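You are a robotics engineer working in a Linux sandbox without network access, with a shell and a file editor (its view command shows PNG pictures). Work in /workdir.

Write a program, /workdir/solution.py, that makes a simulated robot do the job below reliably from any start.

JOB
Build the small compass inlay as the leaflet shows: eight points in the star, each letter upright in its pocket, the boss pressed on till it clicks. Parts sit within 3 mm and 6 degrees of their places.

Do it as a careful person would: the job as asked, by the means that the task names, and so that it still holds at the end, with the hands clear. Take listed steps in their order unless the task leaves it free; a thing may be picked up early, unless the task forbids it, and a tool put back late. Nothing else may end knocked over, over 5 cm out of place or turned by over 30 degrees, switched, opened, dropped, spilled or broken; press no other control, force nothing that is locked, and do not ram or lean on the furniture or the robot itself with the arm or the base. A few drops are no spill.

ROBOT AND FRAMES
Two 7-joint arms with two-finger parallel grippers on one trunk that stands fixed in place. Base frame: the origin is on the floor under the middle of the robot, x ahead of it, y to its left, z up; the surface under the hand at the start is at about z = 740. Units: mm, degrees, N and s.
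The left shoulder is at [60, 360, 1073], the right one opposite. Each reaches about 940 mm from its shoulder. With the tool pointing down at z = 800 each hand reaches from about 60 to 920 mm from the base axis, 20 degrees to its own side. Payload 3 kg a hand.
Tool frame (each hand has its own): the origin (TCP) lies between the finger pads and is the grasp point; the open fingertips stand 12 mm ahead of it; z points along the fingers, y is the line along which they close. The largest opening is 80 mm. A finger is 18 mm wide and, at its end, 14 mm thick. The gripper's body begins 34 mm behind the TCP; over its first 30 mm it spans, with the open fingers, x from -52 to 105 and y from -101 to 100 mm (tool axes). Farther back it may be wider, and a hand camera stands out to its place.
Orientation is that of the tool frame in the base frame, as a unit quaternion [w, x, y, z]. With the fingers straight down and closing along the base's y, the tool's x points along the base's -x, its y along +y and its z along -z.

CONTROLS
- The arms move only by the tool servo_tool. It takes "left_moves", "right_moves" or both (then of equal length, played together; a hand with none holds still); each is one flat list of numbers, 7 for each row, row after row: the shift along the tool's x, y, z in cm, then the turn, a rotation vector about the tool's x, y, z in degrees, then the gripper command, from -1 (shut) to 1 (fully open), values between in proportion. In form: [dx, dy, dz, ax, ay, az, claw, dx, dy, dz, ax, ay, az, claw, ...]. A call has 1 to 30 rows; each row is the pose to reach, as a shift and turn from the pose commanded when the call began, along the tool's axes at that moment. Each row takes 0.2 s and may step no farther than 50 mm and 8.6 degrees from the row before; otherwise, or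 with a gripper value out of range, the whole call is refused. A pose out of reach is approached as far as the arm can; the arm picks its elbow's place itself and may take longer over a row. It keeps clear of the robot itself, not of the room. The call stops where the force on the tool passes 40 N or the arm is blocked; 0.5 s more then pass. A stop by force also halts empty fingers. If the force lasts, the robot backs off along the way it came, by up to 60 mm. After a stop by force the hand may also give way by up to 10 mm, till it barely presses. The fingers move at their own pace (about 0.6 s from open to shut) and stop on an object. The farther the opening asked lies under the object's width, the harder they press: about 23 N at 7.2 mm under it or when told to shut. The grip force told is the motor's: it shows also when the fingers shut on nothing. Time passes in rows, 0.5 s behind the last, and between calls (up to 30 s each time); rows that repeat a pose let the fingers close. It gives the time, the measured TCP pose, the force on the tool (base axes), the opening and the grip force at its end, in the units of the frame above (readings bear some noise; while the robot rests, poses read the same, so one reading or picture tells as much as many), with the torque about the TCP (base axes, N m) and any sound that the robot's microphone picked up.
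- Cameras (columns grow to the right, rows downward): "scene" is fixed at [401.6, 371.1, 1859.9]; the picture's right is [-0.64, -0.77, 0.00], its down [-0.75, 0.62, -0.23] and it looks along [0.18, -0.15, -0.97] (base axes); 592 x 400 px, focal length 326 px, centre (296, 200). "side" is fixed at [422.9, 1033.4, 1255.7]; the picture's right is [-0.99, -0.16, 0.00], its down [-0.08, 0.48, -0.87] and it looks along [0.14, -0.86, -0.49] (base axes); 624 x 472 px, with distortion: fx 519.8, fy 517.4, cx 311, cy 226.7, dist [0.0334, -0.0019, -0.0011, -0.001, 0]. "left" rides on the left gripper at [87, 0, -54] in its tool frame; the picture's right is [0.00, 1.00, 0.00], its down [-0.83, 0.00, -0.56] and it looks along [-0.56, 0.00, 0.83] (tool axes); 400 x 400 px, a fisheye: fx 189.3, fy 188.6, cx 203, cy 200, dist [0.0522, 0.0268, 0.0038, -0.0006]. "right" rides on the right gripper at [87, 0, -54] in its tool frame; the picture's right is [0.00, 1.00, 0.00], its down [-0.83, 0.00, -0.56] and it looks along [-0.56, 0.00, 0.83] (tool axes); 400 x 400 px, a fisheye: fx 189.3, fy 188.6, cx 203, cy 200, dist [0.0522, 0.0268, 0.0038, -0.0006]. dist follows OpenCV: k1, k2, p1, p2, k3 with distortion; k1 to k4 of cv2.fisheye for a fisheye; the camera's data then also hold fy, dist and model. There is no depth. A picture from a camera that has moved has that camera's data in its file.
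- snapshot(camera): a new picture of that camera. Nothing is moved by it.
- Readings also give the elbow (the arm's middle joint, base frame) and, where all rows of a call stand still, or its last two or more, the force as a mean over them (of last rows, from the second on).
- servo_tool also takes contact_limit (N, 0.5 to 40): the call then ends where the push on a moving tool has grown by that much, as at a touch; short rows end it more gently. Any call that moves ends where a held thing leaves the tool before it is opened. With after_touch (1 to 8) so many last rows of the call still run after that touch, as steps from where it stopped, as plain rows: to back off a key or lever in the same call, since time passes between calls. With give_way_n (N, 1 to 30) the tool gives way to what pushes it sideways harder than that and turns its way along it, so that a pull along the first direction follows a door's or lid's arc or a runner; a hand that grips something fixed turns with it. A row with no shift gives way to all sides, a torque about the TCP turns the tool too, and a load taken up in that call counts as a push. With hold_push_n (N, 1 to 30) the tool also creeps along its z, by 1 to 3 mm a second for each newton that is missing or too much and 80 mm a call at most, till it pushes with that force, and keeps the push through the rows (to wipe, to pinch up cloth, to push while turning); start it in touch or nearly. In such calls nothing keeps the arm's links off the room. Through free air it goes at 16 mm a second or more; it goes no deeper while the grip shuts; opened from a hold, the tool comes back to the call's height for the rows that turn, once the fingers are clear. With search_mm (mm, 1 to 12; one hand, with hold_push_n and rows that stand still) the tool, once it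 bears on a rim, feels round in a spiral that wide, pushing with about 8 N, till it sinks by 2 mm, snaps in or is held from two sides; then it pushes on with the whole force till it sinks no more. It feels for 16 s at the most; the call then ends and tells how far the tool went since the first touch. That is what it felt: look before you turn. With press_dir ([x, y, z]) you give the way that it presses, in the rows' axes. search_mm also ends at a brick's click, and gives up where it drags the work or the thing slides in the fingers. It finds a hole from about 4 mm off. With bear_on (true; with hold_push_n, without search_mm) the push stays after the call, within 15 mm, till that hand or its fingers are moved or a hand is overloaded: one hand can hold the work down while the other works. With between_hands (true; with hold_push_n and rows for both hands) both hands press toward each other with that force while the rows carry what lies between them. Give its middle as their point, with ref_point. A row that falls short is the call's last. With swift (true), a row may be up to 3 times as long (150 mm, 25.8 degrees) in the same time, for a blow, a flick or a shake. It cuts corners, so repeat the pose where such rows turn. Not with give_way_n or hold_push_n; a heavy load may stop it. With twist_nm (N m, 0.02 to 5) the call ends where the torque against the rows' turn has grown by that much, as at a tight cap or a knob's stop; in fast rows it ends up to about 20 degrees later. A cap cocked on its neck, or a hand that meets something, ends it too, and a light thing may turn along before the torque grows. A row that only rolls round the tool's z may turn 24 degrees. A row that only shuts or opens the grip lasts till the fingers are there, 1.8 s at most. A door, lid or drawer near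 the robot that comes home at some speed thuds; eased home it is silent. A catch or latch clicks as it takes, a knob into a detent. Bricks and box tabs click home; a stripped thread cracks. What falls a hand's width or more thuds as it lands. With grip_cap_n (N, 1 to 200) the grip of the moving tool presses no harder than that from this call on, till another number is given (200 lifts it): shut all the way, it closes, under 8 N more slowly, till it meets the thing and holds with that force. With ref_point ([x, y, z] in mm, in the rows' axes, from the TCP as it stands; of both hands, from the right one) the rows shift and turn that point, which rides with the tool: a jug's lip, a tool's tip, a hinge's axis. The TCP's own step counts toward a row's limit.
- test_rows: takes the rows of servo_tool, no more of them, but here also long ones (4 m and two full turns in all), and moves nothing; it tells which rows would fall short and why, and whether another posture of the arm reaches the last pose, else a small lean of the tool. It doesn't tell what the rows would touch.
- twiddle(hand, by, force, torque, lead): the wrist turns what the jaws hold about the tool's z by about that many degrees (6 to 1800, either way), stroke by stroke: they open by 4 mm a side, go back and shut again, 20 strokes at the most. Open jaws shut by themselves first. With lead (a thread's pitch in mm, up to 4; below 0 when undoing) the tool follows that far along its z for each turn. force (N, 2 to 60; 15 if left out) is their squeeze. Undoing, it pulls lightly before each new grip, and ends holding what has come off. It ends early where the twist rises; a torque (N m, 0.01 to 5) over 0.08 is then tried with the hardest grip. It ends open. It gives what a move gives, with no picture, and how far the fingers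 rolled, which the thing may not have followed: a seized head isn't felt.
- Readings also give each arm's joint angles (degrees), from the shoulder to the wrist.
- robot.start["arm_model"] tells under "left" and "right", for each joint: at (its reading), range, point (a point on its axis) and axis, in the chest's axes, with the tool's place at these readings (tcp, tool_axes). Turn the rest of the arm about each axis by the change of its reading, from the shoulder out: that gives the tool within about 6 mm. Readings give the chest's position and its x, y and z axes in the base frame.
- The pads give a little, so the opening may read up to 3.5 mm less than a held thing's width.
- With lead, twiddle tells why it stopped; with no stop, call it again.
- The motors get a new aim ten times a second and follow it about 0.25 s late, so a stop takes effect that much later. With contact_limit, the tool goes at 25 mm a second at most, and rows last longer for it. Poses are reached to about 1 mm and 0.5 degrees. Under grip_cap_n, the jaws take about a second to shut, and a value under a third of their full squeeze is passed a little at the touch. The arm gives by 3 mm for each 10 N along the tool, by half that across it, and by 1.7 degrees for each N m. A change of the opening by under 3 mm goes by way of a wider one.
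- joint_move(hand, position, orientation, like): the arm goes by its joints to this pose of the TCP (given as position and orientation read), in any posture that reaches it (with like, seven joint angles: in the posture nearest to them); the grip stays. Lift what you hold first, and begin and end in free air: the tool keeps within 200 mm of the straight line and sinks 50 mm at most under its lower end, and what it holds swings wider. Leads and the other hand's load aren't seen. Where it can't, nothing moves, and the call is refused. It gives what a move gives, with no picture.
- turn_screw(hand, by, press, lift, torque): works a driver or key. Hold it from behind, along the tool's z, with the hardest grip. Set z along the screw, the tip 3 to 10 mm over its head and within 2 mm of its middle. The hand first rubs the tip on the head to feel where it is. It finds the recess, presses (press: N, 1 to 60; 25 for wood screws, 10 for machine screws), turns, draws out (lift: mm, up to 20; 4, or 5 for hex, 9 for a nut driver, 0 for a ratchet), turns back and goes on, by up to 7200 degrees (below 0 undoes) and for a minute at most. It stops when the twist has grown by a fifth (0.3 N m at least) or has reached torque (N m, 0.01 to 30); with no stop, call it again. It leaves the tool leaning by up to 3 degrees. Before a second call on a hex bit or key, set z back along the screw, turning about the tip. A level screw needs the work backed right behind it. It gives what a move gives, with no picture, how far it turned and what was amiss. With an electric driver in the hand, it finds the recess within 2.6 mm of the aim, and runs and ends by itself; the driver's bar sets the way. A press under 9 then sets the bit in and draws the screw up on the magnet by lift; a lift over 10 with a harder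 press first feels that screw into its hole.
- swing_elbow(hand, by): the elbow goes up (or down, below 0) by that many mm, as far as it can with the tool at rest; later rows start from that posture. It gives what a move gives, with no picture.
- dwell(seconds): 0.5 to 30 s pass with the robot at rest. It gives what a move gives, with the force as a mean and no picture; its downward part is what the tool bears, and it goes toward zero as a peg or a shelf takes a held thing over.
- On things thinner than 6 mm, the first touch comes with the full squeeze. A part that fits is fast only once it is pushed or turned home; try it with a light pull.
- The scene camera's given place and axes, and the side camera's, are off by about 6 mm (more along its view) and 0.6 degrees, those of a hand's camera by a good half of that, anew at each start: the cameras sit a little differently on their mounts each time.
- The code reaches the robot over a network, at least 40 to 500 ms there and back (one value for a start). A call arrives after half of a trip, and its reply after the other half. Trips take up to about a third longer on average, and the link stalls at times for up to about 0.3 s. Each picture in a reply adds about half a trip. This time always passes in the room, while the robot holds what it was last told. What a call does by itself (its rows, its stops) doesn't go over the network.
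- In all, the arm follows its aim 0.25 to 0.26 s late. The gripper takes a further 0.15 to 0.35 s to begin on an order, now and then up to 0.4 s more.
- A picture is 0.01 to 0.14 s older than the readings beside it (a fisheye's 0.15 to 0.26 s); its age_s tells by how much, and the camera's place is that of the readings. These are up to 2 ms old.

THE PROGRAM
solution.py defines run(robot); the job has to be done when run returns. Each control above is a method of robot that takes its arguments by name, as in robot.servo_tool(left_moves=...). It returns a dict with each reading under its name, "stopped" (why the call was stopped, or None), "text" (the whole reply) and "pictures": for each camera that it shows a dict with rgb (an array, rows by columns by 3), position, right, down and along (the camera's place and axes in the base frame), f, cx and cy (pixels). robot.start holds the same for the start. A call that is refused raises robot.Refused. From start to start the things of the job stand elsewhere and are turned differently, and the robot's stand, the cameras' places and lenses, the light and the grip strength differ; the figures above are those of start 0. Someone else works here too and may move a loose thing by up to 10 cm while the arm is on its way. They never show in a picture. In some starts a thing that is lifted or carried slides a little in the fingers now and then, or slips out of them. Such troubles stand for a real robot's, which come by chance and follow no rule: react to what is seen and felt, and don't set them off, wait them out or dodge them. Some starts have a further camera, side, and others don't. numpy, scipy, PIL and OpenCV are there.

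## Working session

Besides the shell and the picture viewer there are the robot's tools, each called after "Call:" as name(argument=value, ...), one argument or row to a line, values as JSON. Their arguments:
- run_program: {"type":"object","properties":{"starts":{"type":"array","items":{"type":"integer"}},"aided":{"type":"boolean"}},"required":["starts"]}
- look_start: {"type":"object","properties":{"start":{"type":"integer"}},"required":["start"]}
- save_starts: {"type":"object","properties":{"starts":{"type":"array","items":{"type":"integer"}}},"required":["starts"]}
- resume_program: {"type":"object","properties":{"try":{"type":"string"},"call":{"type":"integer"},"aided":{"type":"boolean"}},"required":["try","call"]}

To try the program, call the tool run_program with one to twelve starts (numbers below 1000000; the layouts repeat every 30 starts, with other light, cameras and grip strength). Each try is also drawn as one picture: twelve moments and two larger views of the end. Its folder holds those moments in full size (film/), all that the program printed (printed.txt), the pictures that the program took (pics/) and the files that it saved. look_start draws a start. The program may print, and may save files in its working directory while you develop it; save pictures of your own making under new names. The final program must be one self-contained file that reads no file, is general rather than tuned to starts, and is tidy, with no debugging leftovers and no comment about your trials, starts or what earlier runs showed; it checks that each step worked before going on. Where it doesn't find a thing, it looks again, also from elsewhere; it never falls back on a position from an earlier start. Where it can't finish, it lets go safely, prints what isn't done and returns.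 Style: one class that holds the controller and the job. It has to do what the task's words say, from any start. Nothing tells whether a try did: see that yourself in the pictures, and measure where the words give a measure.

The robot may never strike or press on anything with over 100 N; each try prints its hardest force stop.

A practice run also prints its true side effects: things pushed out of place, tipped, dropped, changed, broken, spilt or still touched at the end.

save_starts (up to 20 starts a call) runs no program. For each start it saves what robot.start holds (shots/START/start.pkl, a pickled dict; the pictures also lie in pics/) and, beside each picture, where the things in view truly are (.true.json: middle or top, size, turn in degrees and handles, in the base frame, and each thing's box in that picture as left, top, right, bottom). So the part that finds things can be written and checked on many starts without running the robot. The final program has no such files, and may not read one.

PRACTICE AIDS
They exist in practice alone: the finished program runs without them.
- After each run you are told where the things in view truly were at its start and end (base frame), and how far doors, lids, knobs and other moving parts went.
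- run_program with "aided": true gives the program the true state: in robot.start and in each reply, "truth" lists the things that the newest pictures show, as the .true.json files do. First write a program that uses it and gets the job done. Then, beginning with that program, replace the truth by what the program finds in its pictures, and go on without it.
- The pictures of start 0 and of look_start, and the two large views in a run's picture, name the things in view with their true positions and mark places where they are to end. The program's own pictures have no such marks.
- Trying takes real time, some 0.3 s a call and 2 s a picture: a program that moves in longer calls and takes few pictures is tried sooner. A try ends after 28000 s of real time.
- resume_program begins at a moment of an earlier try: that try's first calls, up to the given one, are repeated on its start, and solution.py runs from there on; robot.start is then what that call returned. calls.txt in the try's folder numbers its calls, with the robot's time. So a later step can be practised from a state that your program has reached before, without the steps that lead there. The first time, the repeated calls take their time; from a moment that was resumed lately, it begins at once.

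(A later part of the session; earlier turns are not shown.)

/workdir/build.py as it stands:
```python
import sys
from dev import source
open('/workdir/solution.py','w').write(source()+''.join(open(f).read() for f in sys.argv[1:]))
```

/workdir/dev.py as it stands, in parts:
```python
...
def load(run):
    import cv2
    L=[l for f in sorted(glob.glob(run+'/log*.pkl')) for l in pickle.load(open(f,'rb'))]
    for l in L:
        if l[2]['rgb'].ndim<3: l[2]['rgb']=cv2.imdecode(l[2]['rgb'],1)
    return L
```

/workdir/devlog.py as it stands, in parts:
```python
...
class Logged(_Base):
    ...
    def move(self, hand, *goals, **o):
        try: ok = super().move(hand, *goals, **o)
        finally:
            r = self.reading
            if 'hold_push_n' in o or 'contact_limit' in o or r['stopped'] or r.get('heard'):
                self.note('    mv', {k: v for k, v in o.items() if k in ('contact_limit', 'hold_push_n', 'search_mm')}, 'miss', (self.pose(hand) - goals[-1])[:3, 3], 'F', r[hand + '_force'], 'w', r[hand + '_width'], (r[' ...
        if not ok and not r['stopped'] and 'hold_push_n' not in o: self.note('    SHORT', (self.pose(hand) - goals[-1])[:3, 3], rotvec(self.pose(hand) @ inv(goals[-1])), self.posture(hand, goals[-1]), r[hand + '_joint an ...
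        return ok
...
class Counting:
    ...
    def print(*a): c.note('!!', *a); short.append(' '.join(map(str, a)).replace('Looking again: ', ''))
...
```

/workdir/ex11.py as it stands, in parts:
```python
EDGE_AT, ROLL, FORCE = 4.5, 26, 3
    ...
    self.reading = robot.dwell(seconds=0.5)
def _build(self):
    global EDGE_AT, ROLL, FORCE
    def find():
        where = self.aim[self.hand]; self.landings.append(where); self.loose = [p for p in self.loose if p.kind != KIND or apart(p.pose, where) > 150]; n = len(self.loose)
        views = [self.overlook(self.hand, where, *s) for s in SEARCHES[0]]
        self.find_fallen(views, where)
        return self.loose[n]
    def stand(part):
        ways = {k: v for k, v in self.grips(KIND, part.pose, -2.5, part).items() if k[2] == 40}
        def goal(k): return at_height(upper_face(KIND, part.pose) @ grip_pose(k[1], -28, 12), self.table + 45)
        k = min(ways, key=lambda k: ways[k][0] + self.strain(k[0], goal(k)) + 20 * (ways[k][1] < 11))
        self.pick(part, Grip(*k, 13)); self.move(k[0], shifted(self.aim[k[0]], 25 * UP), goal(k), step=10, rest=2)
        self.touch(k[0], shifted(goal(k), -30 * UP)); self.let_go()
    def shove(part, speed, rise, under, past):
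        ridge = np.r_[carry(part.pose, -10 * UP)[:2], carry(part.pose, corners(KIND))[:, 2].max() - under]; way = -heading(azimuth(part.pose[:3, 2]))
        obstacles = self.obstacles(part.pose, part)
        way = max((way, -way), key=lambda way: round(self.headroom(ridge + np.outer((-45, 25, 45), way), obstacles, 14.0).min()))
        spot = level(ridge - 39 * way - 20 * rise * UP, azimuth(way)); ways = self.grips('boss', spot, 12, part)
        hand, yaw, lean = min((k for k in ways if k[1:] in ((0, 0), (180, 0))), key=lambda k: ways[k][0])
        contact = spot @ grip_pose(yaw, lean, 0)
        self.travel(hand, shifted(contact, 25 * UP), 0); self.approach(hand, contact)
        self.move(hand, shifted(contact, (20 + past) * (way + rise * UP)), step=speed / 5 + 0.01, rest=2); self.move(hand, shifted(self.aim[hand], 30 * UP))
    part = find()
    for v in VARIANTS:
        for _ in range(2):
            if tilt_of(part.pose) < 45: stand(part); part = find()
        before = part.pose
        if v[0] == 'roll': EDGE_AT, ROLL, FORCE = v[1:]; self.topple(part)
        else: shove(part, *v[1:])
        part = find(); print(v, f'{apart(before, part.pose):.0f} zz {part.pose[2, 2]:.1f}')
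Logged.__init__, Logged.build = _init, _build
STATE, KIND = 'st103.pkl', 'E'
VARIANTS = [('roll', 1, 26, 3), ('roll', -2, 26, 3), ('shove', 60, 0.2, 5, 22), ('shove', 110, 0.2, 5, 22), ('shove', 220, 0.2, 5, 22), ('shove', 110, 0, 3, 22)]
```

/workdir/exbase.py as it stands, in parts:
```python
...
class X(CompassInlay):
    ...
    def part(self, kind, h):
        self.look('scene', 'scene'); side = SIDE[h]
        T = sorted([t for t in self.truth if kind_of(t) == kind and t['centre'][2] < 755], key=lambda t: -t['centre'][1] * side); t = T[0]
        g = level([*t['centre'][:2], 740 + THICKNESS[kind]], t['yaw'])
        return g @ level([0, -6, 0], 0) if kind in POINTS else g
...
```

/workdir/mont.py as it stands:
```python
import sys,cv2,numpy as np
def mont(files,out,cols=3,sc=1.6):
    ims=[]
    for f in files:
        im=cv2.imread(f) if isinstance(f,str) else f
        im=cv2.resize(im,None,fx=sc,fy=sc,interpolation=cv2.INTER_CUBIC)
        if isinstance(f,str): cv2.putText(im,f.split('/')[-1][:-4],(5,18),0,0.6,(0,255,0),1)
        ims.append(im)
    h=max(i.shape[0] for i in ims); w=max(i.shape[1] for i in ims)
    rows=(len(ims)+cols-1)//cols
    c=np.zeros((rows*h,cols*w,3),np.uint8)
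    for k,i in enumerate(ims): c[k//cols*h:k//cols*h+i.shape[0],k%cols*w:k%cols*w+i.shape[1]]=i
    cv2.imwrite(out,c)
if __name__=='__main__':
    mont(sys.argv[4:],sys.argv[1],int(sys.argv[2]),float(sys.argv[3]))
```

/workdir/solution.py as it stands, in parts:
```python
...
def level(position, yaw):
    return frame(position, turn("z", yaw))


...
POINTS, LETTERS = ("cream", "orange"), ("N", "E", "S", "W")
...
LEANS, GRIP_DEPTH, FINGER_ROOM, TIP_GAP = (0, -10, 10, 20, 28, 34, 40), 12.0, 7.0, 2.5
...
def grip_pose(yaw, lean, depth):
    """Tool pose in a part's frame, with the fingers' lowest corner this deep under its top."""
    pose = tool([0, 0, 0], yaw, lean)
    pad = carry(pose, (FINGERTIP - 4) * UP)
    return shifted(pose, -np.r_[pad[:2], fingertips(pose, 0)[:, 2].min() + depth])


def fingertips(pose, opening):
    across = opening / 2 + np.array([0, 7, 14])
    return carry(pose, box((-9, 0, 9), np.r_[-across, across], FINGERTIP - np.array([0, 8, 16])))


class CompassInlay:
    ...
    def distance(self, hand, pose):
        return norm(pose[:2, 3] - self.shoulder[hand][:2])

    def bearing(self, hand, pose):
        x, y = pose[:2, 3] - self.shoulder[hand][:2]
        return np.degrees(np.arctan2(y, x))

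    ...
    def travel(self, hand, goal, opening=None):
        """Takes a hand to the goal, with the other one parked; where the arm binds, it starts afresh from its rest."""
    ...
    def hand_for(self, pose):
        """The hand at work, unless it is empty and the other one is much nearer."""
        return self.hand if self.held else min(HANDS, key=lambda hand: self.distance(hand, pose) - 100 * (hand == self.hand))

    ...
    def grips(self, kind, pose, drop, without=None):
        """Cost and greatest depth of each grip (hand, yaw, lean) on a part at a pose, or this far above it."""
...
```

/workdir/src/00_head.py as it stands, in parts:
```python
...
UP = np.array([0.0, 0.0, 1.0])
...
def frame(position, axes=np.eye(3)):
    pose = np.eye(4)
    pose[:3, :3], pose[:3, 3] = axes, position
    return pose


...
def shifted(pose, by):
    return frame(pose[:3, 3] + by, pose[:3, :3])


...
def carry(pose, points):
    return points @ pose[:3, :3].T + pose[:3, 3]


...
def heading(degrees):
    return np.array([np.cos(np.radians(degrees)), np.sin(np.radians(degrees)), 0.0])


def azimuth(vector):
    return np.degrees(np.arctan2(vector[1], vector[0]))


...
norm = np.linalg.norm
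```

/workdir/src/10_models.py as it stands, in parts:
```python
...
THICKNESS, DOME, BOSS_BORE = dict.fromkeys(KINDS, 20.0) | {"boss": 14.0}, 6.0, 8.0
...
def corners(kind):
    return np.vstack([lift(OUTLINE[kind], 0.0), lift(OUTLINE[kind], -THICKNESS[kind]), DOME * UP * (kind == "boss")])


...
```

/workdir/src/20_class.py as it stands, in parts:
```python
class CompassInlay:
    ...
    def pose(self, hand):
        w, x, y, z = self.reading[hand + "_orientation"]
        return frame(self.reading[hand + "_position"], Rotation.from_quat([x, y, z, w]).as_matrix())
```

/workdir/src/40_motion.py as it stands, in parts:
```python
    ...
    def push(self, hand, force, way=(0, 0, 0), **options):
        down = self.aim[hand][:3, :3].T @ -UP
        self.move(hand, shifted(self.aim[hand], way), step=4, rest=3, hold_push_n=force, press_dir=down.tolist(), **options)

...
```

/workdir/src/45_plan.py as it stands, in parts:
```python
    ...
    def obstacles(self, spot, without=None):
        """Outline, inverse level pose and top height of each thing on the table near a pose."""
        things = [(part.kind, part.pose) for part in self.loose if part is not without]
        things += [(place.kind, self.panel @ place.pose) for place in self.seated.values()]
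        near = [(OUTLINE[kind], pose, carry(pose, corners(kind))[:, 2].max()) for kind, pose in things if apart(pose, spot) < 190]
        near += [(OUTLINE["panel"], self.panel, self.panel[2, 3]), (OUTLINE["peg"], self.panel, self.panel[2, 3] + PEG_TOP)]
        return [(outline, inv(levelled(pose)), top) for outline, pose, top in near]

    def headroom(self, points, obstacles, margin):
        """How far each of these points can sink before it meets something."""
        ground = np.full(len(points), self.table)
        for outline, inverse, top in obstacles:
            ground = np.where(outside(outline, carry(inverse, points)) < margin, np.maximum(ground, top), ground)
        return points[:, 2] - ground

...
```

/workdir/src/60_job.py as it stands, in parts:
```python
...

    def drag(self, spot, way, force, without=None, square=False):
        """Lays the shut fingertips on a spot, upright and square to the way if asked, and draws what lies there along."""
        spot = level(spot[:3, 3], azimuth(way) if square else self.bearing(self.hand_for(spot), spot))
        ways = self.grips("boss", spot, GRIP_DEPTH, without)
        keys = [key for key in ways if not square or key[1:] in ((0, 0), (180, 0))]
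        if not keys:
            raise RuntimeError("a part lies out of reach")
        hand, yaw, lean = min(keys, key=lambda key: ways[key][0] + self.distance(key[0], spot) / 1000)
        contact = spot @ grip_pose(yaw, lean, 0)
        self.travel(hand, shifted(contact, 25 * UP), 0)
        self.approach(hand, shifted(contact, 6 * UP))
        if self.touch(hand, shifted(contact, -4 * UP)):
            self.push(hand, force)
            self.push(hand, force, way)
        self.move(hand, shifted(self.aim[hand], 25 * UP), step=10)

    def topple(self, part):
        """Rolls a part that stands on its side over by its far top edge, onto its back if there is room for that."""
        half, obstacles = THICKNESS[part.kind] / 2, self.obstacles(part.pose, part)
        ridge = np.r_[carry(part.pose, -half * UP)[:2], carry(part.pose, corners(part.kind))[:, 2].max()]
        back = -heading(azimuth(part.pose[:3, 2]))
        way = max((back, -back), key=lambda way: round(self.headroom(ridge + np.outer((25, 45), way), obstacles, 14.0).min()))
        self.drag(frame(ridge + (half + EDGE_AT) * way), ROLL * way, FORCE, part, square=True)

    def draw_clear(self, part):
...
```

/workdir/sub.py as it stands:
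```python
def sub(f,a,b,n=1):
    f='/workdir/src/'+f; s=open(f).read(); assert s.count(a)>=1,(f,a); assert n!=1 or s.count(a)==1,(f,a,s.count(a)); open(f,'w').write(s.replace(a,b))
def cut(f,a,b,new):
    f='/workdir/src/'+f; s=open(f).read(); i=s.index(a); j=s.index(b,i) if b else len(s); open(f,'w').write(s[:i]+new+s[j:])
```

```bash
cd /workdir && head -40 runs/022_start68/notes.txt | cut -c1-230; cat ev.sh nn.sh; cat dev.py sub.py
```

```text
[4 274s p2] CASE 0 ([0, 1], []) [('east le', [483.0, 38.0, 756.0], 90)]
[4 274s p2]    lump E 924 [483.1  37.9 755.9] t90 s0.84 d0.28
[4 274s p2] stock E(478,30 z756 t90 0.28) lacking []
[4 274s p2]  TOPPLE E [478.2  30.4 755.9] [-0. -1. -0.]
[4 274s p2]  DRAG [489.7  48.  771.7] [14.2 21.8 -0. ] 3
[6 286s p2]     mv {'contact_limit': 4.0} miss [-0.1  0.3 -0.1] F [0.1, 0.5, 0.4] w 0.3  
[8 289s p2]     mv {'contact_limit': 3.0} miss [ 0.3 -0.1  4.2] F [0.0, -0.2, -0.2] w 0.3 the force on the tool changed by as much as was asked; the c 
[9 291s p2]     mv {'hold_push_n': 3} miss [-0.4 -0.2  0. ] F [-0.3, 0.6, 3.6] w 0.3  
[10 293s p2]     mv {'hold_push_n': 3} miss [ 0.2  0.1 -7. ] F [0.7, 0.3, 0.0] w 0.3  
[15 303s p4] CASE 1 ([2, 3], []) [('east le', [482.0, 36.0, 756.0], 90)]
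[15 303s p4]    lump E 928 [481.7  36.5 755.8] t90 s0.86 d0.25
[15 303s p4] stock E(477,29 z756 t90 0.25) lacking []
[15 303s p4] !! ('roll', 1, 26, 3) 2 zz 0.0
[15 303s p4]  TOPPLE E [476.9  29.  755.8] [0. 1. 0.]
[15 303s p4]  DRAG [486.6  44.2 771.7] [14.  21.9 -0. ] 3
[17 316s p4]     mv {'contact_limit': 4.0} miss [-0.8 -0.5  0.4] F [0.7, -0.4, 0.8] w 0.0  
[21 321s p4]     mv {'contact_limit': 3.0} miss [-0.1 -0.2  4.3] F [-0.7, -0.8, 0.7] w 0.0 the force on the tool changed by as much as was asked; the c 
[22 322s p4]     mv {'hold_push_n': 3} miss [-0.1 -0.2  0. ] F [0.1, -0.2, 2.4] w 0.0  
[23 325s p4]     mv {'hold_push_n': 3} miss [-0.  -0.1 -5. ] F [0.0, 0.8, -0.6] w 0.0  
[28 334s p6] CASE 2 ([4, 5], []) []
[28 334s p6]    lump E 1172 [486.1  44.8 751.1] t0 s0.91 d0.21
[28 334s p6] stock E(486,45 0.21) lacking []
[28 334s p6] !! ('roll', -2, 26, 3) 18 zz 1.0
[28 334s p6] PICK E [486.1  44.8 760. ] ('left', 270, 40) 13.0
[31 350s p7]     mv {'contact_limit': 4.0} miss [-0.1  0.5  0.2] F [-0.4, 0.3, -0.1] w 44.8  
[33 354s p7]     mv {'contact_limit': 4.0} miss [ 0.2  0.6 -0. ] F [0.1, 0.2, -0.2] w 44.8  
[36 357s p8]    got [-0.3 -0.   0.3] [-0.3 -0.2  0.1] s0.82 31.4
[38 364s p8]     mv {'contact_limit': 3.0} miss [ 0.2 -0.3 12.6] F [0.2, -0.1, 2.1] w 31.4 the force on the tool changed by as much as was asked; the c 
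[44 377s p10] CASE 3 ([8, 9], []) [('east le', [488.0, 47.0, 756.0], 90)]
[44 377s p10]    lump E 764 [255.8  59.8 760.7] t170 s0.18 d2.44
[44 377s p10]    lump E 840 [488.4  47.9 755.8] t90 s0.92 d0.14
[44 377s p10] stock E(493,56 z756 t90 0.14) lacking []
[46 398s p10]     mv {'contact_limit': 4.0} miss [0.5 0.4 2.2] F [0.0, 0.9, -0.2] w 0.0 the force on the tool changed by as much as was asked; the c 
[46 398s p10] Traceback (most recent call last):
  File "solution.py", line 1484, in run
    try: c.build()
         ~~~~~~~^^
  File "solution.py", line 1524, in _build
    else: shove(part, *v[1:])
          ~~~~~^^^^^^^^^^^^^^
#!/bin/bash
grep -E "dropped|CASE|lump|!!|TOPPLE|TURN|SET|DRAG|stock|AMISS|NONE|SHORT|PARK|REFUSED" $1/notes.txt | grep -v "stock  lacking" | sed -e 's/Looking again: //; s/ lacking \[\]//; s/  */ /g; s/^\[[0-9]* [0-9]*s /[/' | cut -c1-${2:-110}
#!/bin/bash
# condensed notes
grep -v "mv {'contact_limit': [0-9.]*} miss .* w [0-9.]*  $" $1/notes.txt | sed -e "s/the force on the tool changed by.*/TOUCH/; s/it sank and bears again, or is held from two sides; the comm/SANK/; s/{'hold_push_n': \([0-9]*\), 'search_mm': 4}/search\1/; s/{'hold_push_n': \([0-9]*\)}/push\1/; s/{'contact_limit': \([0-9.]*\)}/lim\1/; s/ F \[[^]]*\]//; s/  */ /g" | cut -c1-150
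import pickle, types, glob, sys, time
import numpy as np
np.set_printoptions(suppress=True,precision=2,linewidth=200)
def source():
    return ''.join(open(f).read() for f in sorted(glob.glob('/workdir/src/[0-9]*.py')))

def load(run):
    import cv2
    L=[l for f in sorted(glob.glob(run+'/log*.pkl')) for l in pickle.load(open(f,'rb'))]
    for l in L:
        if l[2]['rgb'].ndim<3: l[2]['rgb']=cv2.imdecode(l[2]['rgb'],1)
    return L
def sub(f,a,b,n=1):
    f='/workdir/src/'+f; s=open(f).read(); assert s.count(a)>=1,(f,a); assert n!=1 or s.count(a)==1,(f,a,s.count(a)); open(f,'w').write(s.replace(a,b))
def cut(f,a,b,new):
    f='/workdir/src/'+f; s=open(f).read(); i=s.index(a); j=s.index(b,i) if b else len(s); open(f,'w').write(s[:i]+new+s[j:])
```

```bash
cd /workdir && python - <<'E'
from dev import *
L=load('runs/021_start68')
for i,l in enumerate(L):
    if l[6] in range(100,106) or l[6] in range(180,187): print(i,l[0],l[6],[ (p.kind,p.pose[:3,3].round()) for p in l[5]['loose'] if p.kind in('cream',)][:5])
s=pickle.load(open('st103.pkl','rb')); print(s.keys())
E
grep -n "CASE\|TOPPLE" runs/021_start68/notes.txt | cut -c1-200 | head -30; sed -n '100,105p;181,187p' runs/021_start68/calls.txt | cut -c1-150
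```

```text
30  101 [('cream', array([465., 393., 760.])), ('cream', array([ 569., -376.,  760.])), ('cream', array([751., 406., 760.])), ('cream', array([754., -64., 760.]))]
31  103 [('cream', array([465., 393., 760.])), ('cream', array([ 569., -376.,  760.])), ('cream', array([751., 406., 760.])), ('cream', array([754., -64., 760.]))]
47  182 [('cream', array([465., 393., 760.])), ('cream', array([ 569., -376.,  760.])), ('cream', array([751., 406., 760.]))]
48  184 [('cream', array([465., 393., 760.])), ('cream', array([ 569., -376.,  760.])), ('cream', array([751., 406., 760.]))]
dict_keys(['shoulder', 'nominal_mount', 'camera_offset', 'mount', 'aim', 'opening', 'hand', 'table', 'clicked', 'panel', 'leaflet', 'held', 'loose', 'seated', 'failures', 'landings', 'sup'])
10:[58 143s p21] CASE 0 ([19, 20], []) []
17:[73 181s p25] CASE 1 ([23, 24], []) [('east le', [520.0, 294.0, 750.0], 180)]
24:[88 223s p28] CASE 2 ([26, 27], []) []
31:[103 264s p32] CASE 3 ([30, 31], []) [('east le', [483.0, 38.0, 756.0], 90)]
34:[103 264s p32]  TOPPLE E [478.3  30.6 755.8] [ 1. -0. -0.]
40:[115 296s p34] CASE 4 ([32, 33], []) [('east le', [482.0, 37.0, 756.0], 90)]
43:[115 296s p34]  TOPPLE E [476.3  29.5 755.9] [ 1.  0. -0.]
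49:[126 327s p36] CASE 5 ([34, 35], []) [('east le', [480.0, 35.0, 756.0], 90)]
52:[126 327s p36]  TOPPLE E [475.1  27.7 755.9] [ 1. -0. -0.]
58:[137 358s p38] CASE 6 ([36, 37], []) [('east le', [479.0, 33.0, 756.0], 90)]
65:[155 407s p42] CASE 7 ([40, 41], []) [('cream c', [480.0, 254.0, 750.0], 180), ('east le', [479.0, 33.0, 756.0], 90)]
72:[170 451s p45] CASE 8 ([43, 44], []) [('east le', [479.0, 33.0, 756.0], 90)]
79:[184 489s p49] CASE 9 ([47, 48], []) [('cream c', [496.0, 144.0, 757.0], 90), ('east le', [479.0, 33.0, 756.0], 90)]
82:[184 489s p49]  TOPPLE cream [485.4 149.  759.1] [-0.9 -0.4 -0. ]
88:[195 523s p51] CASE 10 ([49, 50], []) [('cream c', [498.0, 145.0, 757.0], 90), ('east le', [479.0, 33.0, 756.0], 90)]
91:[195 523s p51]  TOPPLE cream [487.8 150.5 759.1] [-0.9 -0.4 -0. ]
97:[207 557s p53] CASE 11 ([51, 52], []) [('cream c', [502.0, 143.0, 757.0], 90), ('east le', [479.0, 33.0, 756.0], 90)]
100:[207 557s p53]  TOPPLE cream [492.5 150.  759.1] [-0.9 -0.4  0. ]
106:[219 591s p55] CASE 12 ([53, 54], []) [('cream c', [505.0, 143.0, 757.0], 90), ('east le', [479.0, 33.0, 756.0], 90)]
113:[233 629s p59] CASE 13 ([57, 58], []) [('cream c', [505.0, 143.0, 757.0], 90), ('north l', [662.0, -73.0, 750.0], 180), ('east le', [479.0, 33.0, 756.0], 90)]
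120:[247 665s p62] CASE 14 ([60, 61], []) [('cream c', [505.0, 143.0, 757.0], 90), ('east le', [479.0, 33.0, 756.0], 90)]
127:[265 710s p66] CASE 15 ([64, 65], []) [('cream c', [505.0, 143.0, 757.0], 90), ('north l', [566.0, -54.0, 750.0], 180), ('east le', [479.0, 33.0, 756.0], 90)]
134:[280 748s p69] CASE 16 ([67, 68], []) [('cream c', [505.0, 143.0, 757.0], 90), ('north l', [476.0, 225.0, 756.0], 90), ('east le', [479.0, 33.0, 756.0], 90)]
137:[280 748s p69]  TOPPLE N [477.5 215.9 755.9] [-0. -1. -0.]
143:[291 777s p71] CASE 17 ([69, 70], []) [('cream c', [505.0, 143.0, 757.0], 90), ('north l', [475.0, 222.0, 756.0], 90), ('east le', [479.0, 33.0, 756.0], 90)]
147:[291 777s p71]  TOPPLE N [476.7 212.5 755.8] [-0. -1.  0.]
154:[307 823s p73] CASE 18 ([71, 72], []) [('cream c', [505.0, 143.0, 757.0], 90), ('north l', [476.0, 220.0, 756.0], 90), ('east le', [479.0, 33.0, 756.0], 90)]
159:[307 823s p73]  TOPPLE N [477.6 210.6 755.9] [ 0. -1. -0.]
165:[319 865s p75] CASE 19 ([73, 74], []) [('cream c', [505.0, 143.0, 757.0], 90), ('north l', [476.0, 218.0, 756.0], 90), ('east le', [479.0, 33.0, 756.0], 90)]
180:[346 945s p81] CASE 20 ([79, 80], []) [('cream c', [505.0, 143.0, 757.0], 90), ('orange ', [573.0, -60.0, 750.0], 180), ('north l', [476.0, 218.0, 756.0], 90), ('east le', [479.0, 33.0, 756.0], 90
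100 259.7 s servo_tool
101 260.1 s snapshot
102 264.2 s servo_tool
103 264.3 s snapshot
104 276.2 s servo_tool
105 278.2 s servo_tool
181 485.0 s servo_tool
182 485.1 s snapshot
183 489.1 s servo_tool
184 489.2 s snapshot
185 502.6 s servo_tool
186 504.7 s servo_tool
187 505.8 s servo_tool
```

```bash
cd /workdir && python - <<'E'
from dev import *
L=load('runs/021_start68')
pickle.dump(L[48][5],open('st184.pkl','wb'))
from sub import *
sub('60_job.py','''        half, obstacles = THICKNESS[part.kind] / 2, self.obstacles(part.pose, part)
        ridge = np.r_[carry(part.pose, -half * UP)[:2], carry(part.pose, corners(part.kind))[:, 2].max()]
        back = -heading(azimuth(part.pose[:3, 2]))
        way = max((back, -back), key=lambda way: round(self.headroom(ridge + np.outer((25, 45), way), obstacles, 14.0).min()))
        self.drag(frame(ridge + (half + EDGE_AT) * way), ROLL * way, FORCE, part, square=True)
''','''        points, obstacles = carry(part.pose, corners(part.kind)), self.obstacles(part.pose, part)
        ridge = np.r_[points[points[:, 2] > points[:, 2].max() - 4, :2].mean(axis=0), points[:, 2].max()]
        back = -heading(azimuth(part.pose[:3, 2]))
        way = max((back, -back), key=lambda way: round(self.headroom(ridge + np.outer((25, 45), way), obstacles, 14.0).min()))
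        self.drag(frame(ridge + (10 + EDGE_AT) * way), ROLL * way, FORCE, part, square=True)
''')
s=open('/workdir/ex11.py').read()
s=s[:s.index('STATE, KIND =')]
open('/workdir/ex11.py','w').write(s)
open('/workdir/ex11a.py','w').write("STATE, KIND = 'st103.pkl', 'E'\nVARIANTS = [('roll', e, r, f) for e, r, f in ((-4,26,3),(-6,26,3),(-2,26,3),(-8,26,3),(-10,26,3),(-4,26,6),(-3,32,3))]\n")
open('/workdir/ex11b.py','w').write("STATE, KIND = 'st184.pkl', 'cream'\nVARIANTS = [('roll', e, r, f) for e, r, f in ((-4,26,3),(-6,26,3),(-2,26,3),(-8,26,3))]\n")
E
python build.py devlog.py ex11.py ex11a.py
```

```text
(no output)
```

Call:
resume_program(
  try="021_start68",
  call=103,
  aided=true,
)

```text
start 68: the program ran to its end; ended at 553 s after 105 calls; force stops 0; side effects: none; picture: runs/023_start68/film.png
truly, at the start (base frame, mm): routed inlay panel middle [697.0, 135.0, 762.0], turned -90.0 degrees; cream compass point middle [464.0, 387.0, 750.0], turned 179.0 degrees; cream compass point middle [748.0, -63.0, 750.0], turned 93.0 degrees; cream compass point middle [566.0, -381.0, 750.0], turned 152.0 degrees; cream compass point middle [758.0, 407.0, 750.0], turned -89.0 degrees; orange compass point middle [779.0, -232.0, 750.0], turned -107.0 degrees; orange compass point middle [488.0, 572.0, 750.0], turned -117.0 degrees; orange compass point middle [417.0, -82.0, 750.0], turned 44.0 degrees; orange compass point middle [627.0, 372.0, 750.0], turned -28.0 degrees; north letter tile middle [662.0, -104.0, 750.0], turned 85.0 degrees; east letter tile middle [656.0, 461.0, 750.0], turned 107.0 degrees; south letter tile middle [548.0, 370.0, 750.0], turned -15.0 degrees; west letter tile middle [655.0, -216.0, 750.0],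 turned 94.0 degrees; brass center boss middle [648.0, -295.0, 750.0], turned 173.0 degrees; sample box lid flap middle [603.0, -544.0, 741.0], turned to 0.0 degrees (shut 90.0, open 0.0)
truly, at the end (base frame, mm): routed inlay panel middle [697.0, 135.0, 762.0], turned -90.0 degrees; cream compass point middle [464.0, 387.0, 750.0], turned 179.0 degrees; cream compass point middle [748.0, -63.0, 750.0], turned 93.0 degrees; cream compass point middle [566.0, -381.0, 750.0], turned 152.0 degrees; cream compass point middle [758.0, 407.0, 750.0], turned -89.0 degrees; orange compass point middle [779.0, -232.0, 750.0], turned -107.0 degrees; orange compass point middle [488.0, 572.0, 750.0], turned -117.0 degrees; orange compass point middle [417.0, -82.0, 750.0], turned 44.0 degrees; orange compass point middle [627.0, 372.0, 750.0], turned -28.0 degrees; north letter tile middle [662.0, -104.0, 750.0], turned 85.0 degrees; east letter tile middle [445.0, -22.0, 756.0], turned -34.0 degrees; south letter tile middle [548.0, 370.0, 750.0], turned -15.0 degrees; west letter tile middle [655.0, -216.0, 750.0], turned 94.0 degrees; brass center boss middle [648.0, -295.0, 750.0], turned 173.0 degrees; black clamp knob middle [603.0, 685.0, 751.0], turned 90.0 degrees; black clamp knob middle [603.0, 765.0, 751.0], turned 90.0 degrees
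truly, parts that move: sample box lid flap turns from 90 (shut) to 0 (open) degrees: 0 at the start, 0 to 0 on the way, 0 at the end; sample box left lid wing turns from 90 (shut) to 0 (open) degrees: 0 at the start, 0 to 0 on the way, 0 at the end
('roll', -4, 26, 3) 26 zz -0.0 | ('roll', -6, 26, 3) 23 zz 0.0 | ('roll', -2, 26, 3) 16 zz 1.0 | ('roll', -8, 26, 3) 8 zz -0.0 | ('roll', -10, 26, 3) 19 zz 0.0 | ('roll', -4, 26, 6) 26 zz 0.0 | ('roll', -3, 32, 3) 33 zz 0.0
```

```bash
cd /workdir && python - <<'E'
from sub import *
sub('40_motion.py','''        down = self.aim[hand][:3, :3].T @ -UP
        self.move(hand, shifted(self.aim[hand], way), step=4, rest=3,''','''        down, step = self.aim[hand][:3, :3].T @ -UP, max(norm(way) / 25, 1)
        self.move(hand, shifted(self.aim[hand], way), step=step, rest=3,''')
open('/workdir/ex11a.py','w').write("STATE, KIND = 'st103.pkl', 'E'\nVARIANTS = [('roll', e, r, f) for e, r, f in ((1,26,4),(-1,26,4),(3,26,4),(0,26,4),(4.5,26,4),(2,26,4))]\n")
E
python build.py devlog.py ex11.py ex11a.py
```

```text
(no output)
```

Call:
resume_program(
  try="021_start68",
  call=103,
  aided=true,
)

```text
start 68: the program ran to its end; ended at 680 s after 140 calls; force stops 0; side effects: none; picture: runs/024_start68/film.png
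truly, at the start (base frame, mm): routed inlay panel middle [697.0, 135.0, 762.0], turned -90.0 degrees; cream compass point middle [464.0, 387.0, 750.0], turned 179.0 degrees; cream compass point middle [748.0, -63.0, 750.0], turned 93.0 degrees; cream compass point middle [566.0, -381.0, 750.0], turned 152.0 degrees; cream compass point middle [758.0, 407.0, 750.0], turned -89.0 degrees; orange compass point middle [779.0, -232.0, 750.0], turned -107.0 degrees; orange compass point middle [488.0, 572.0, 750.0], turned -117.0 degrees; orange compass point middle [417.0, -82.0, 750.0], turned 44.0 degrees; orange compass point middle [627.0, 372.0, 750.0], turned -28.0 degrees; north letter tile middle [662.0, -104.0, 750.0], turned 85.0 degrees; east letter tile middle [656.0, 461.0, 750.0], turned 107.0 degrees; south letter tile middle [548.0, 370.0, 750.0], turned -15.0 degrees; west letter tile middle [655.0, -216.0, 750.0], turned 94.0 degrees; brass center boss middle [648.0, -295.0, 750.0], turned 173.0 degrees; sample box lid flap middle [603.0, -544.0, 741.0], turned to 0.0 degrees (shut 90.0, open 0.0)
truly, at the end (base frame, mm): routed inlay panel middle [697.0, 135.0, 762.0], turned -90.0 degrees; cream compass point middle [464.0, 387.0, 750.0], turned 179.0 degrees; cream compass point middle [748.0, -63.0, 750.0], turned 93.0 degrees; cream compass point middle [566.0, -381.0, 750.0], turned 152.0 degrees; cream compass point middle [758.0, 407.0, 750.0], turned -89.0 degrees; orange compass point middle [779.0, -232.0, 750.0], turned -107.0 degrees; orange compass point middle [488.0, 572.0, 750.0], turned -117.0 degrees; orange compass point middle [417.0, -82.0, 750.0], turned 44.0 degrees; orange compass point middle [627.0, 372.0, 750.0],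 turned -28.0 degrees; north letter tile middle [662.0, -104.0, 750.0], turned 85.0 degrees; east letter tile middle [501.0, 68.0, 750.0], turned -35.0 degrees; south letter tile middle [548.0, 370.0, 750.0], turned -15.0 degrees; west letter tile middle [655.0, -216.0, 750.0], turned 94.0 degrees; brass center boss middle [648.0, -295.0, 750.0], turned 173.0 degrees; sample box left lid wing middle [478.0, -642.0, 741.0], turned to 0.0 degrees (shut 90.0, open 0.0); sample box lid flap middle [603.0, -544.0, 741.0], turned to 0.0 degrees (shut 90.0, open 0.0)
truly, parts that move: sample box lid flap turns from 90 (shut) to 0 (open) degrees: 0 at the start, 0 to 0 on the way, 0 at the end; sample box left lid wing turns from 90 (shut) to 0 (open) degrees: 0 at the start, 0 to 0 on the way, 0 at the end
('roll', 1, 26, 4) 11 zz 1.0 | ('roll', -1, 26, 4) 8 zz 1.0 | ('roll', 3, 26, 4) 10 zz 1.0 | ('roll', 0, 26, 4) 9 zz 1.0 | ('roll', 4.5, 26, 4) 8 zz -0.0 | ('roll', 2, 26, 4) 10 zz 1.0
```

```bash
cd /workdir && python - <<'E'
open('/workdir/ex11b.py','w').write("STATE, KIND = 'st184.pkl', 'cream'\nVARIANTS = [('roll', e, r, f) for e, r, f in ((0.5,28,4),(-1,28,4),(2.5,28,4))]\n")
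E
python build.py devlog.py ex11.py ex11b.py
```

```text
(no output)
```

Call:
resume_program(
  try="021_start68",
  call=184,
  aided=true,
)

```text
start 68: the program ran to its end; ended at 499 s after 5 calls; force stops 0; side effects: none; picture: runs/025_start68/film.png
truly, at the start (base frame, mm): routed inlay panel middle [697.0, 135.0, 762.0], turned -90.0 degrees; cream compass point middle [464.0, 387.0, 750.0], turned 179.0 degrees; cream compass point middle [748.0, -63.0, 750.0], turned 93.0 degrees; cream compass point middle [566.0, -381.0, 750.0], turned 152.0 degrees; cream compass point middle [758.0, 407.0, 750.0], turned -89.0 degrees; orange compass point middle [779.0, -232.0, 750.0], turned -107.0 degrees; orange compass point middle [488.0, 572.0, 750.0], turned -117.0 degrees; orange compass point middle [417.0, -82.0, 750.0], turned 44.0 degrees; orange compass point middle [627.0, 372.0, 750.0], turned -28.0 degrees; north letter tile middle [662.0, -104.0, 750.0], turned 85.0 degrees; east letter tile middle [656.0, 461.0, 750.0], turned 107.0 degrees; south letter tile middle [548.0, 370.0, 750.0], turned -15.0 degrees; west letter tile middle [655.0, -216.0, 750.0], turned 94.0 degrees; brass center boss middle [648.0, -295.0, 750.0], turned 173.0 degrees; sample box lid flap middle [603.0, -544.0, 741.0], turned to 0.0 degrees (shut 90.0, open 0.0)
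truly, at the end (base frame, mm): routed inlay panel middle [697.0, 135.0, 762.0], turned -90.0 degrees; cream compass point middle [464.0, 387.0, 750.0], turned 179.0 degrees; cream compass point middle [529.0, 185.0, 775.0], turned 158.0 degrees; cream compass point middle [566.0, -381.0, 750.0], turned 152.0 degrees; cream compass point middle [758.0, 407.0, 750.0], turned -89.0 degrees; orange compass point middle [779.0, -232.0, 750.0], turned -107.0 degrees; orange compass point middle [488.0, 572.0, 750.0], turned -117.0 degrees; orange compass point middle [417.0, -82.0, 750.0], turned 44.0 degrees; orange compass point middle [627.0, 372.0, 750.0], turned -28.0 degrees; north letter tile middle [662.0, -104.0, 750.0], turned 85.0 degrees; east letter tile middle [479.0, 33.0, 756.0], turned -34.0 degrees; south letter tile middle [548.0, 370.0, 750.0], turned -15.0 degrees; west letter tile middle [655.0, -216.0, 750.0], turned 94.0 degrees; brass center boss middle [648.0, -295.0, 750.0], turned 173.0 degrees; sample box left lid wing middle [478.0, -642.0, 741.0], turned to 0.0 degrees (shut 90.0, open 0.0); sample box lid flap middle [603.0, -544.0, 741.0], turned to 0.0 degrees (shut 90.0, open 0.0)
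truly, parts that move: sample box lid flap turns from 90 (shut) to 0 (open) degrees: 0 at the start, 0 to 0 on the way, 0 at the end; sample box left lid wing turns from 90 (shut) to 0 (open) degrees: 0 at the start, 0 to 0 on the way, 0 at the end
Traceback (most recent call last):
  File "solution.py", line 1484, in run
    try: c.build()
         ~~~~~~~^^
  File "solution.py", line 1518, in _build
    part = find()
  File "solution.py", line 1502, in find
    return self.loose[n]
           ~~~~~~~~~~^^^
IndexError: list index out of range
```

```bash
cd /workdir && cut -c1-220 runs/025_start68/notes.txt | head; cat runs/025_start68/calls.txt | tail -8; cat ov.py; python ov.py runs/025_start68 0 1
```

```text
[4 499s p2] CASE 0 ([0, 1], []) [('cream c', [529.0, 185.0, 775.0], 0), ('east le', [479.0, 33.0, 756.0], 90)]
[4 499s p2] Traceback (most recent call last):
  File "solution.py", line 1484, in run
    try: c.build()
         ~~~~~~~^^
  File "solution.py", line 1518, in _build
    part = find()
  File "solution.py", line 1502, in find
    return self.loose[n]
           ~~~~~~~~~~^^^
182 485.3 s snapshot
183 489.3 s servo_tool
184 489.4 s snapshot
185 490.7 s dwell
186 494.8 s servo_tool
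187 494.9 s snapshot
188 499.2 s servo_tool
189 499.3 s snapshot
from dev import *
exec(source())
from mont import mont
L=load(sys.argv[1])
ims=[]
for i in map(int,sys.argv[2:]):
    im=L[i][2]['rgb'][20:340,20:380,::-1].copy(); cv2.putText(im,f'{i} {L[i][0]}',(3,12),0,.45,(0,255,0),1); ims.append(im)
if ims: mont(ims,'v/a.png',4 if len(ims)>6 else 3,1.0)
```

View /workdir/v/a.png

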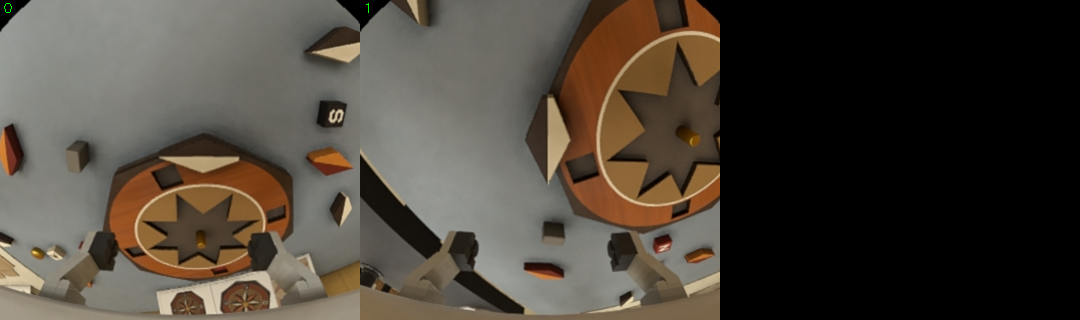

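```bash
cd /workdir && python - <<'E'
s=open('/workdir/ex11.py').read()
s=s.replace('''    part = find()
    for v in VARIANTS:
''','''    global KIND
    part = None
    for KIND, *v in VARIANTS:
        if not part or part.kind != KIND: part = min((p for p in self.loose if p.kind == KIND), key=lambda p: p.pose[0, 3])
''').replace("def _build(self):\n    global EDGE_AT, ROLL, FORCE","def _build(self):\n    global EDGE_AT, ROLL, FORCE, KIND").replace("    global KIND\n","")
open('/workdir/ex11.py','w').write(s)
open('/workdir/ex11b.py','w').write("STATE = 'st103.pkl'\nVARIANTS = [(k, 'roll', e, 28, 4) for k, e in (('cream',0.5),('cream',-1),('cream',2.5),('boss',0.5),('boss',0.5))]\n")
E
python build.py devlog.py ex11.py ex11b.py
```

```text
(no output)
```

Call:
resume_program(
  try="021_start68",
  call=103,
  aided=true,
)

```text
start 68: the program ran to its end; ended at 284 s after 12 calls; force stops 0; side effects: none; picture: runs/026_start68/film.png
truly, at the start (base frame, mm): routed inlay panel middle [697.0, 135.0, 762.0], turned -90.0 degrees; cream compass point middle [464.0, 387.0, 750.0], turned 179.0 degrees; cream compass point middle [748.0, -63.0, 750.0], turned 93.0 degrees; cream compass point middle [566.0, -381.0, 750.0], turned 152.0 degrees; cream compass point middle [758.0, 407.0, 750.0], turned -89.0 degrees; orange compass point middle [779.0, -232.0, 750.0], turned -107.0 degrees; orange compass point middle [488.0, 572.0, 750.0], turned -117.0 degrees; orange compass point middle [417.0, -82.0, 750.0], turned 44.0 degrees; orange compass point middle [627.0, 372.0, 750.0], turned -28.0 degrees; north letter tile middle [662.0, -104.0, 750.0], turned 85.0 degrees; east letter tile middle [656.0, 461.0, 750.0], turned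 107.0 degrees; south letter tile middle [548.0, 370.0, 750.0], turned -15.0 degrees; west letter tile middle [655.0, -216.0, 750.0], turned 94.0 degrees; brass center boss middle [648.0, -295.0, 750.0], turned 173.0 degrees; sample box lid flap middle [603.0, -544.0, 741.0], turned to 0.0 degrees (shut 90.0, open 0.0)
truly, at the end (base frame, mm): routed inlay panel middle [697.0, 135.0, 762.0], turned -90.0 degrees; cream compass point middle [466.0, 386.0, 750.0], turned 178.0 degrees; cream compass point middle [748.0, -63.0, 750.0], turned 93.0 degrees; cream compass point middle [566.0, -381.0, 750.0], turned 152.0 degrees; cream compass point middle [758.0, 407.0, 750.0], turned -89.0 degrees; orange compass point middle [779.0, -232.0, 750.0], turned -107.0 degrees; orange compass point middle [488.0, 572.0, 750.0], turned -117.0 degrees; orange compass point middle [417.0, -82.0, 750.0], turned 44.0 degrees; orange compass point middle [627.0, 372.0, 750.0], turned -28.0 degrees; north letter tile middle [662.0, -104.0, 750.0], turned 85.0 degrees; east letter tile middle [483.0, 38.0, 756.0], turned -34.0 degrees; south letter tile middle [548.0, 370.0, 750.0], turned -15.0 degrees; west letter tile middle [655.0, -216.0, 750.0], turned 94.0 degrees; brass center boss middle [648.0, -295.0, 750.0], turned 173.0 degrees; black clamp knob middle [603.0, 685.0, 751.0], turned 90.0 degrees; sample box left lid wing middle [478.0, -642.0, 741.0], turned to 0.0 degrees (shut 90.0, open 0.0)
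truly, parts that move: sample box lid flap turns from 90 (shut) to 0 (open) degrees: 0 at the start, 0 to 0 on the way, 0 at the end; sample box left lid wing turns from 90 (shut) to 0 (open) degrees: 0 at the start, 0 to 0 on the way, 0 at the end
, rest=2)
                                   ~~~~~~~~~^^^^^^^^^^^^^^^^^^^^^^^^^^^^^^^^^^^^^^^^^^^^^^^^^^^^^^^^^^^^^^^^^^
  File "solution.py", line 1425, in move
    try: ok = super().move(hand, *goals, **o)
              ~~~~~~~~~~~~^^^^^^^^^^^^^^^^^^^
  File "solution.py", line 784, in move
    raise RuntimeError(f"the {kind} part left the fingers")
RuntimeError: the cream part left the fingers
```

```bash
cd /workdir && cut -c1-200 runs/026_start68/notes.txt | head -8; tail -12 runs/026_start68/calls.txt
```

```text
[0 266s p0] PICK cream [464.6 393.3 760. ] ('left', 112.5, 40) 13.0
[3 272s p1]     mv {'contact_limit': 4.0} miss [1.4 0.3 0.3] F [0.2, 0.1, -0.8] w 51.9  
[7 278s p1]     mv {'contact_limit': 4.0} miss [1.1 0.1 0.5] F [-0.2, -0.8, 0.4] w 51.9  
[10 281s p2]    got [ 0.3  0.1 -0.2] [ 0.1  0.1 -0.2] s0.98 38.1
[11 284s p2]     mv {} miss [ 1.6 -5.   1.2] F [0.1, 1.4, 1.3] w 0.0 the held thing left the tool; the commanded pose is now the  
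[11 284s p2] Traceback (most recent call last):
  File "solution.py", line 1484, in run
    try: c.build()
104 265.6 s dwell
105 269.2 s servo_tool
106 269.5 s snapshot
107 272.5 s servo_tool
108 273.6 s servo_tool
109 274.7 s servo_tool
110 275.7 s servo_tool
111 278.2 s servo_tool
112 279.2 s servo_tool
113 281.4 s servo_tool
114 281.6 s snapshot
115 283.8 s servo_tool
```

```bash
cd /workdir && cp -r src src_bak2 && python - <<'E'
from sub import *
cut('60_job.py','    def drag(self','        self.travel(hand, shifted(contact, 25 * UP), 0)','''    def drag(self, spot, way, force, without=None, by_heel=False):
        """Lays the shut fingertips, or only their rear edge, on a spot and draws what lies there along the way."""
        spot = level(spot[:3, 3], azimuth(way) if by_heel else self.bearing(self.hand_for(spot), spot))
        ways = self.grips(LETTERS[0] if by_heel else "boss", spot, GRIP_DEPTH, without)
        if not ways:
            raise RuntimeError("a part lies out of reach")
        hand, yaw, lean = min(ways, key=lambda key: ways[key][0] + self.distance(key[0], spot) / 1000 + by_heel * key[1] % 180 / 90)
        tips = fingertips(grip_pose(yaw, lean, 0), 0)
        heel = tips[tips[:, 2] < 0.5, 0].min() if by_heel else 0
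        contact = spot @ frame([-heel, 0, 0]) @ grip_pose(yaw, lean, 0)
''')
sub('60_job.py','''self.drag(frame(ridge + (10 + EDGE_AT) * way), ROLL * way, FORCE, part, square=True)''','''self.drag(frame(ridge + 1.5 * way), 27 * way, 4, part, by_heel=True)''')
sub('60_job.py','''"""Rolls a part that stands on its side over by its far top edge, onto its back if there is room for that."""''','''"""Rolls a part that stands on its side over, onto its back if there is room for that.

        Pressed just beyond the middle of its top, it tips rather than slides."""''')
E
python build.py devlog.py; python -c "import ast;ast.parse(open('/workdir/solution.py').read())"; python -m pyflakes solution.py 2>&1 | head
```

```text
python3.13: No module named pyflakes
```

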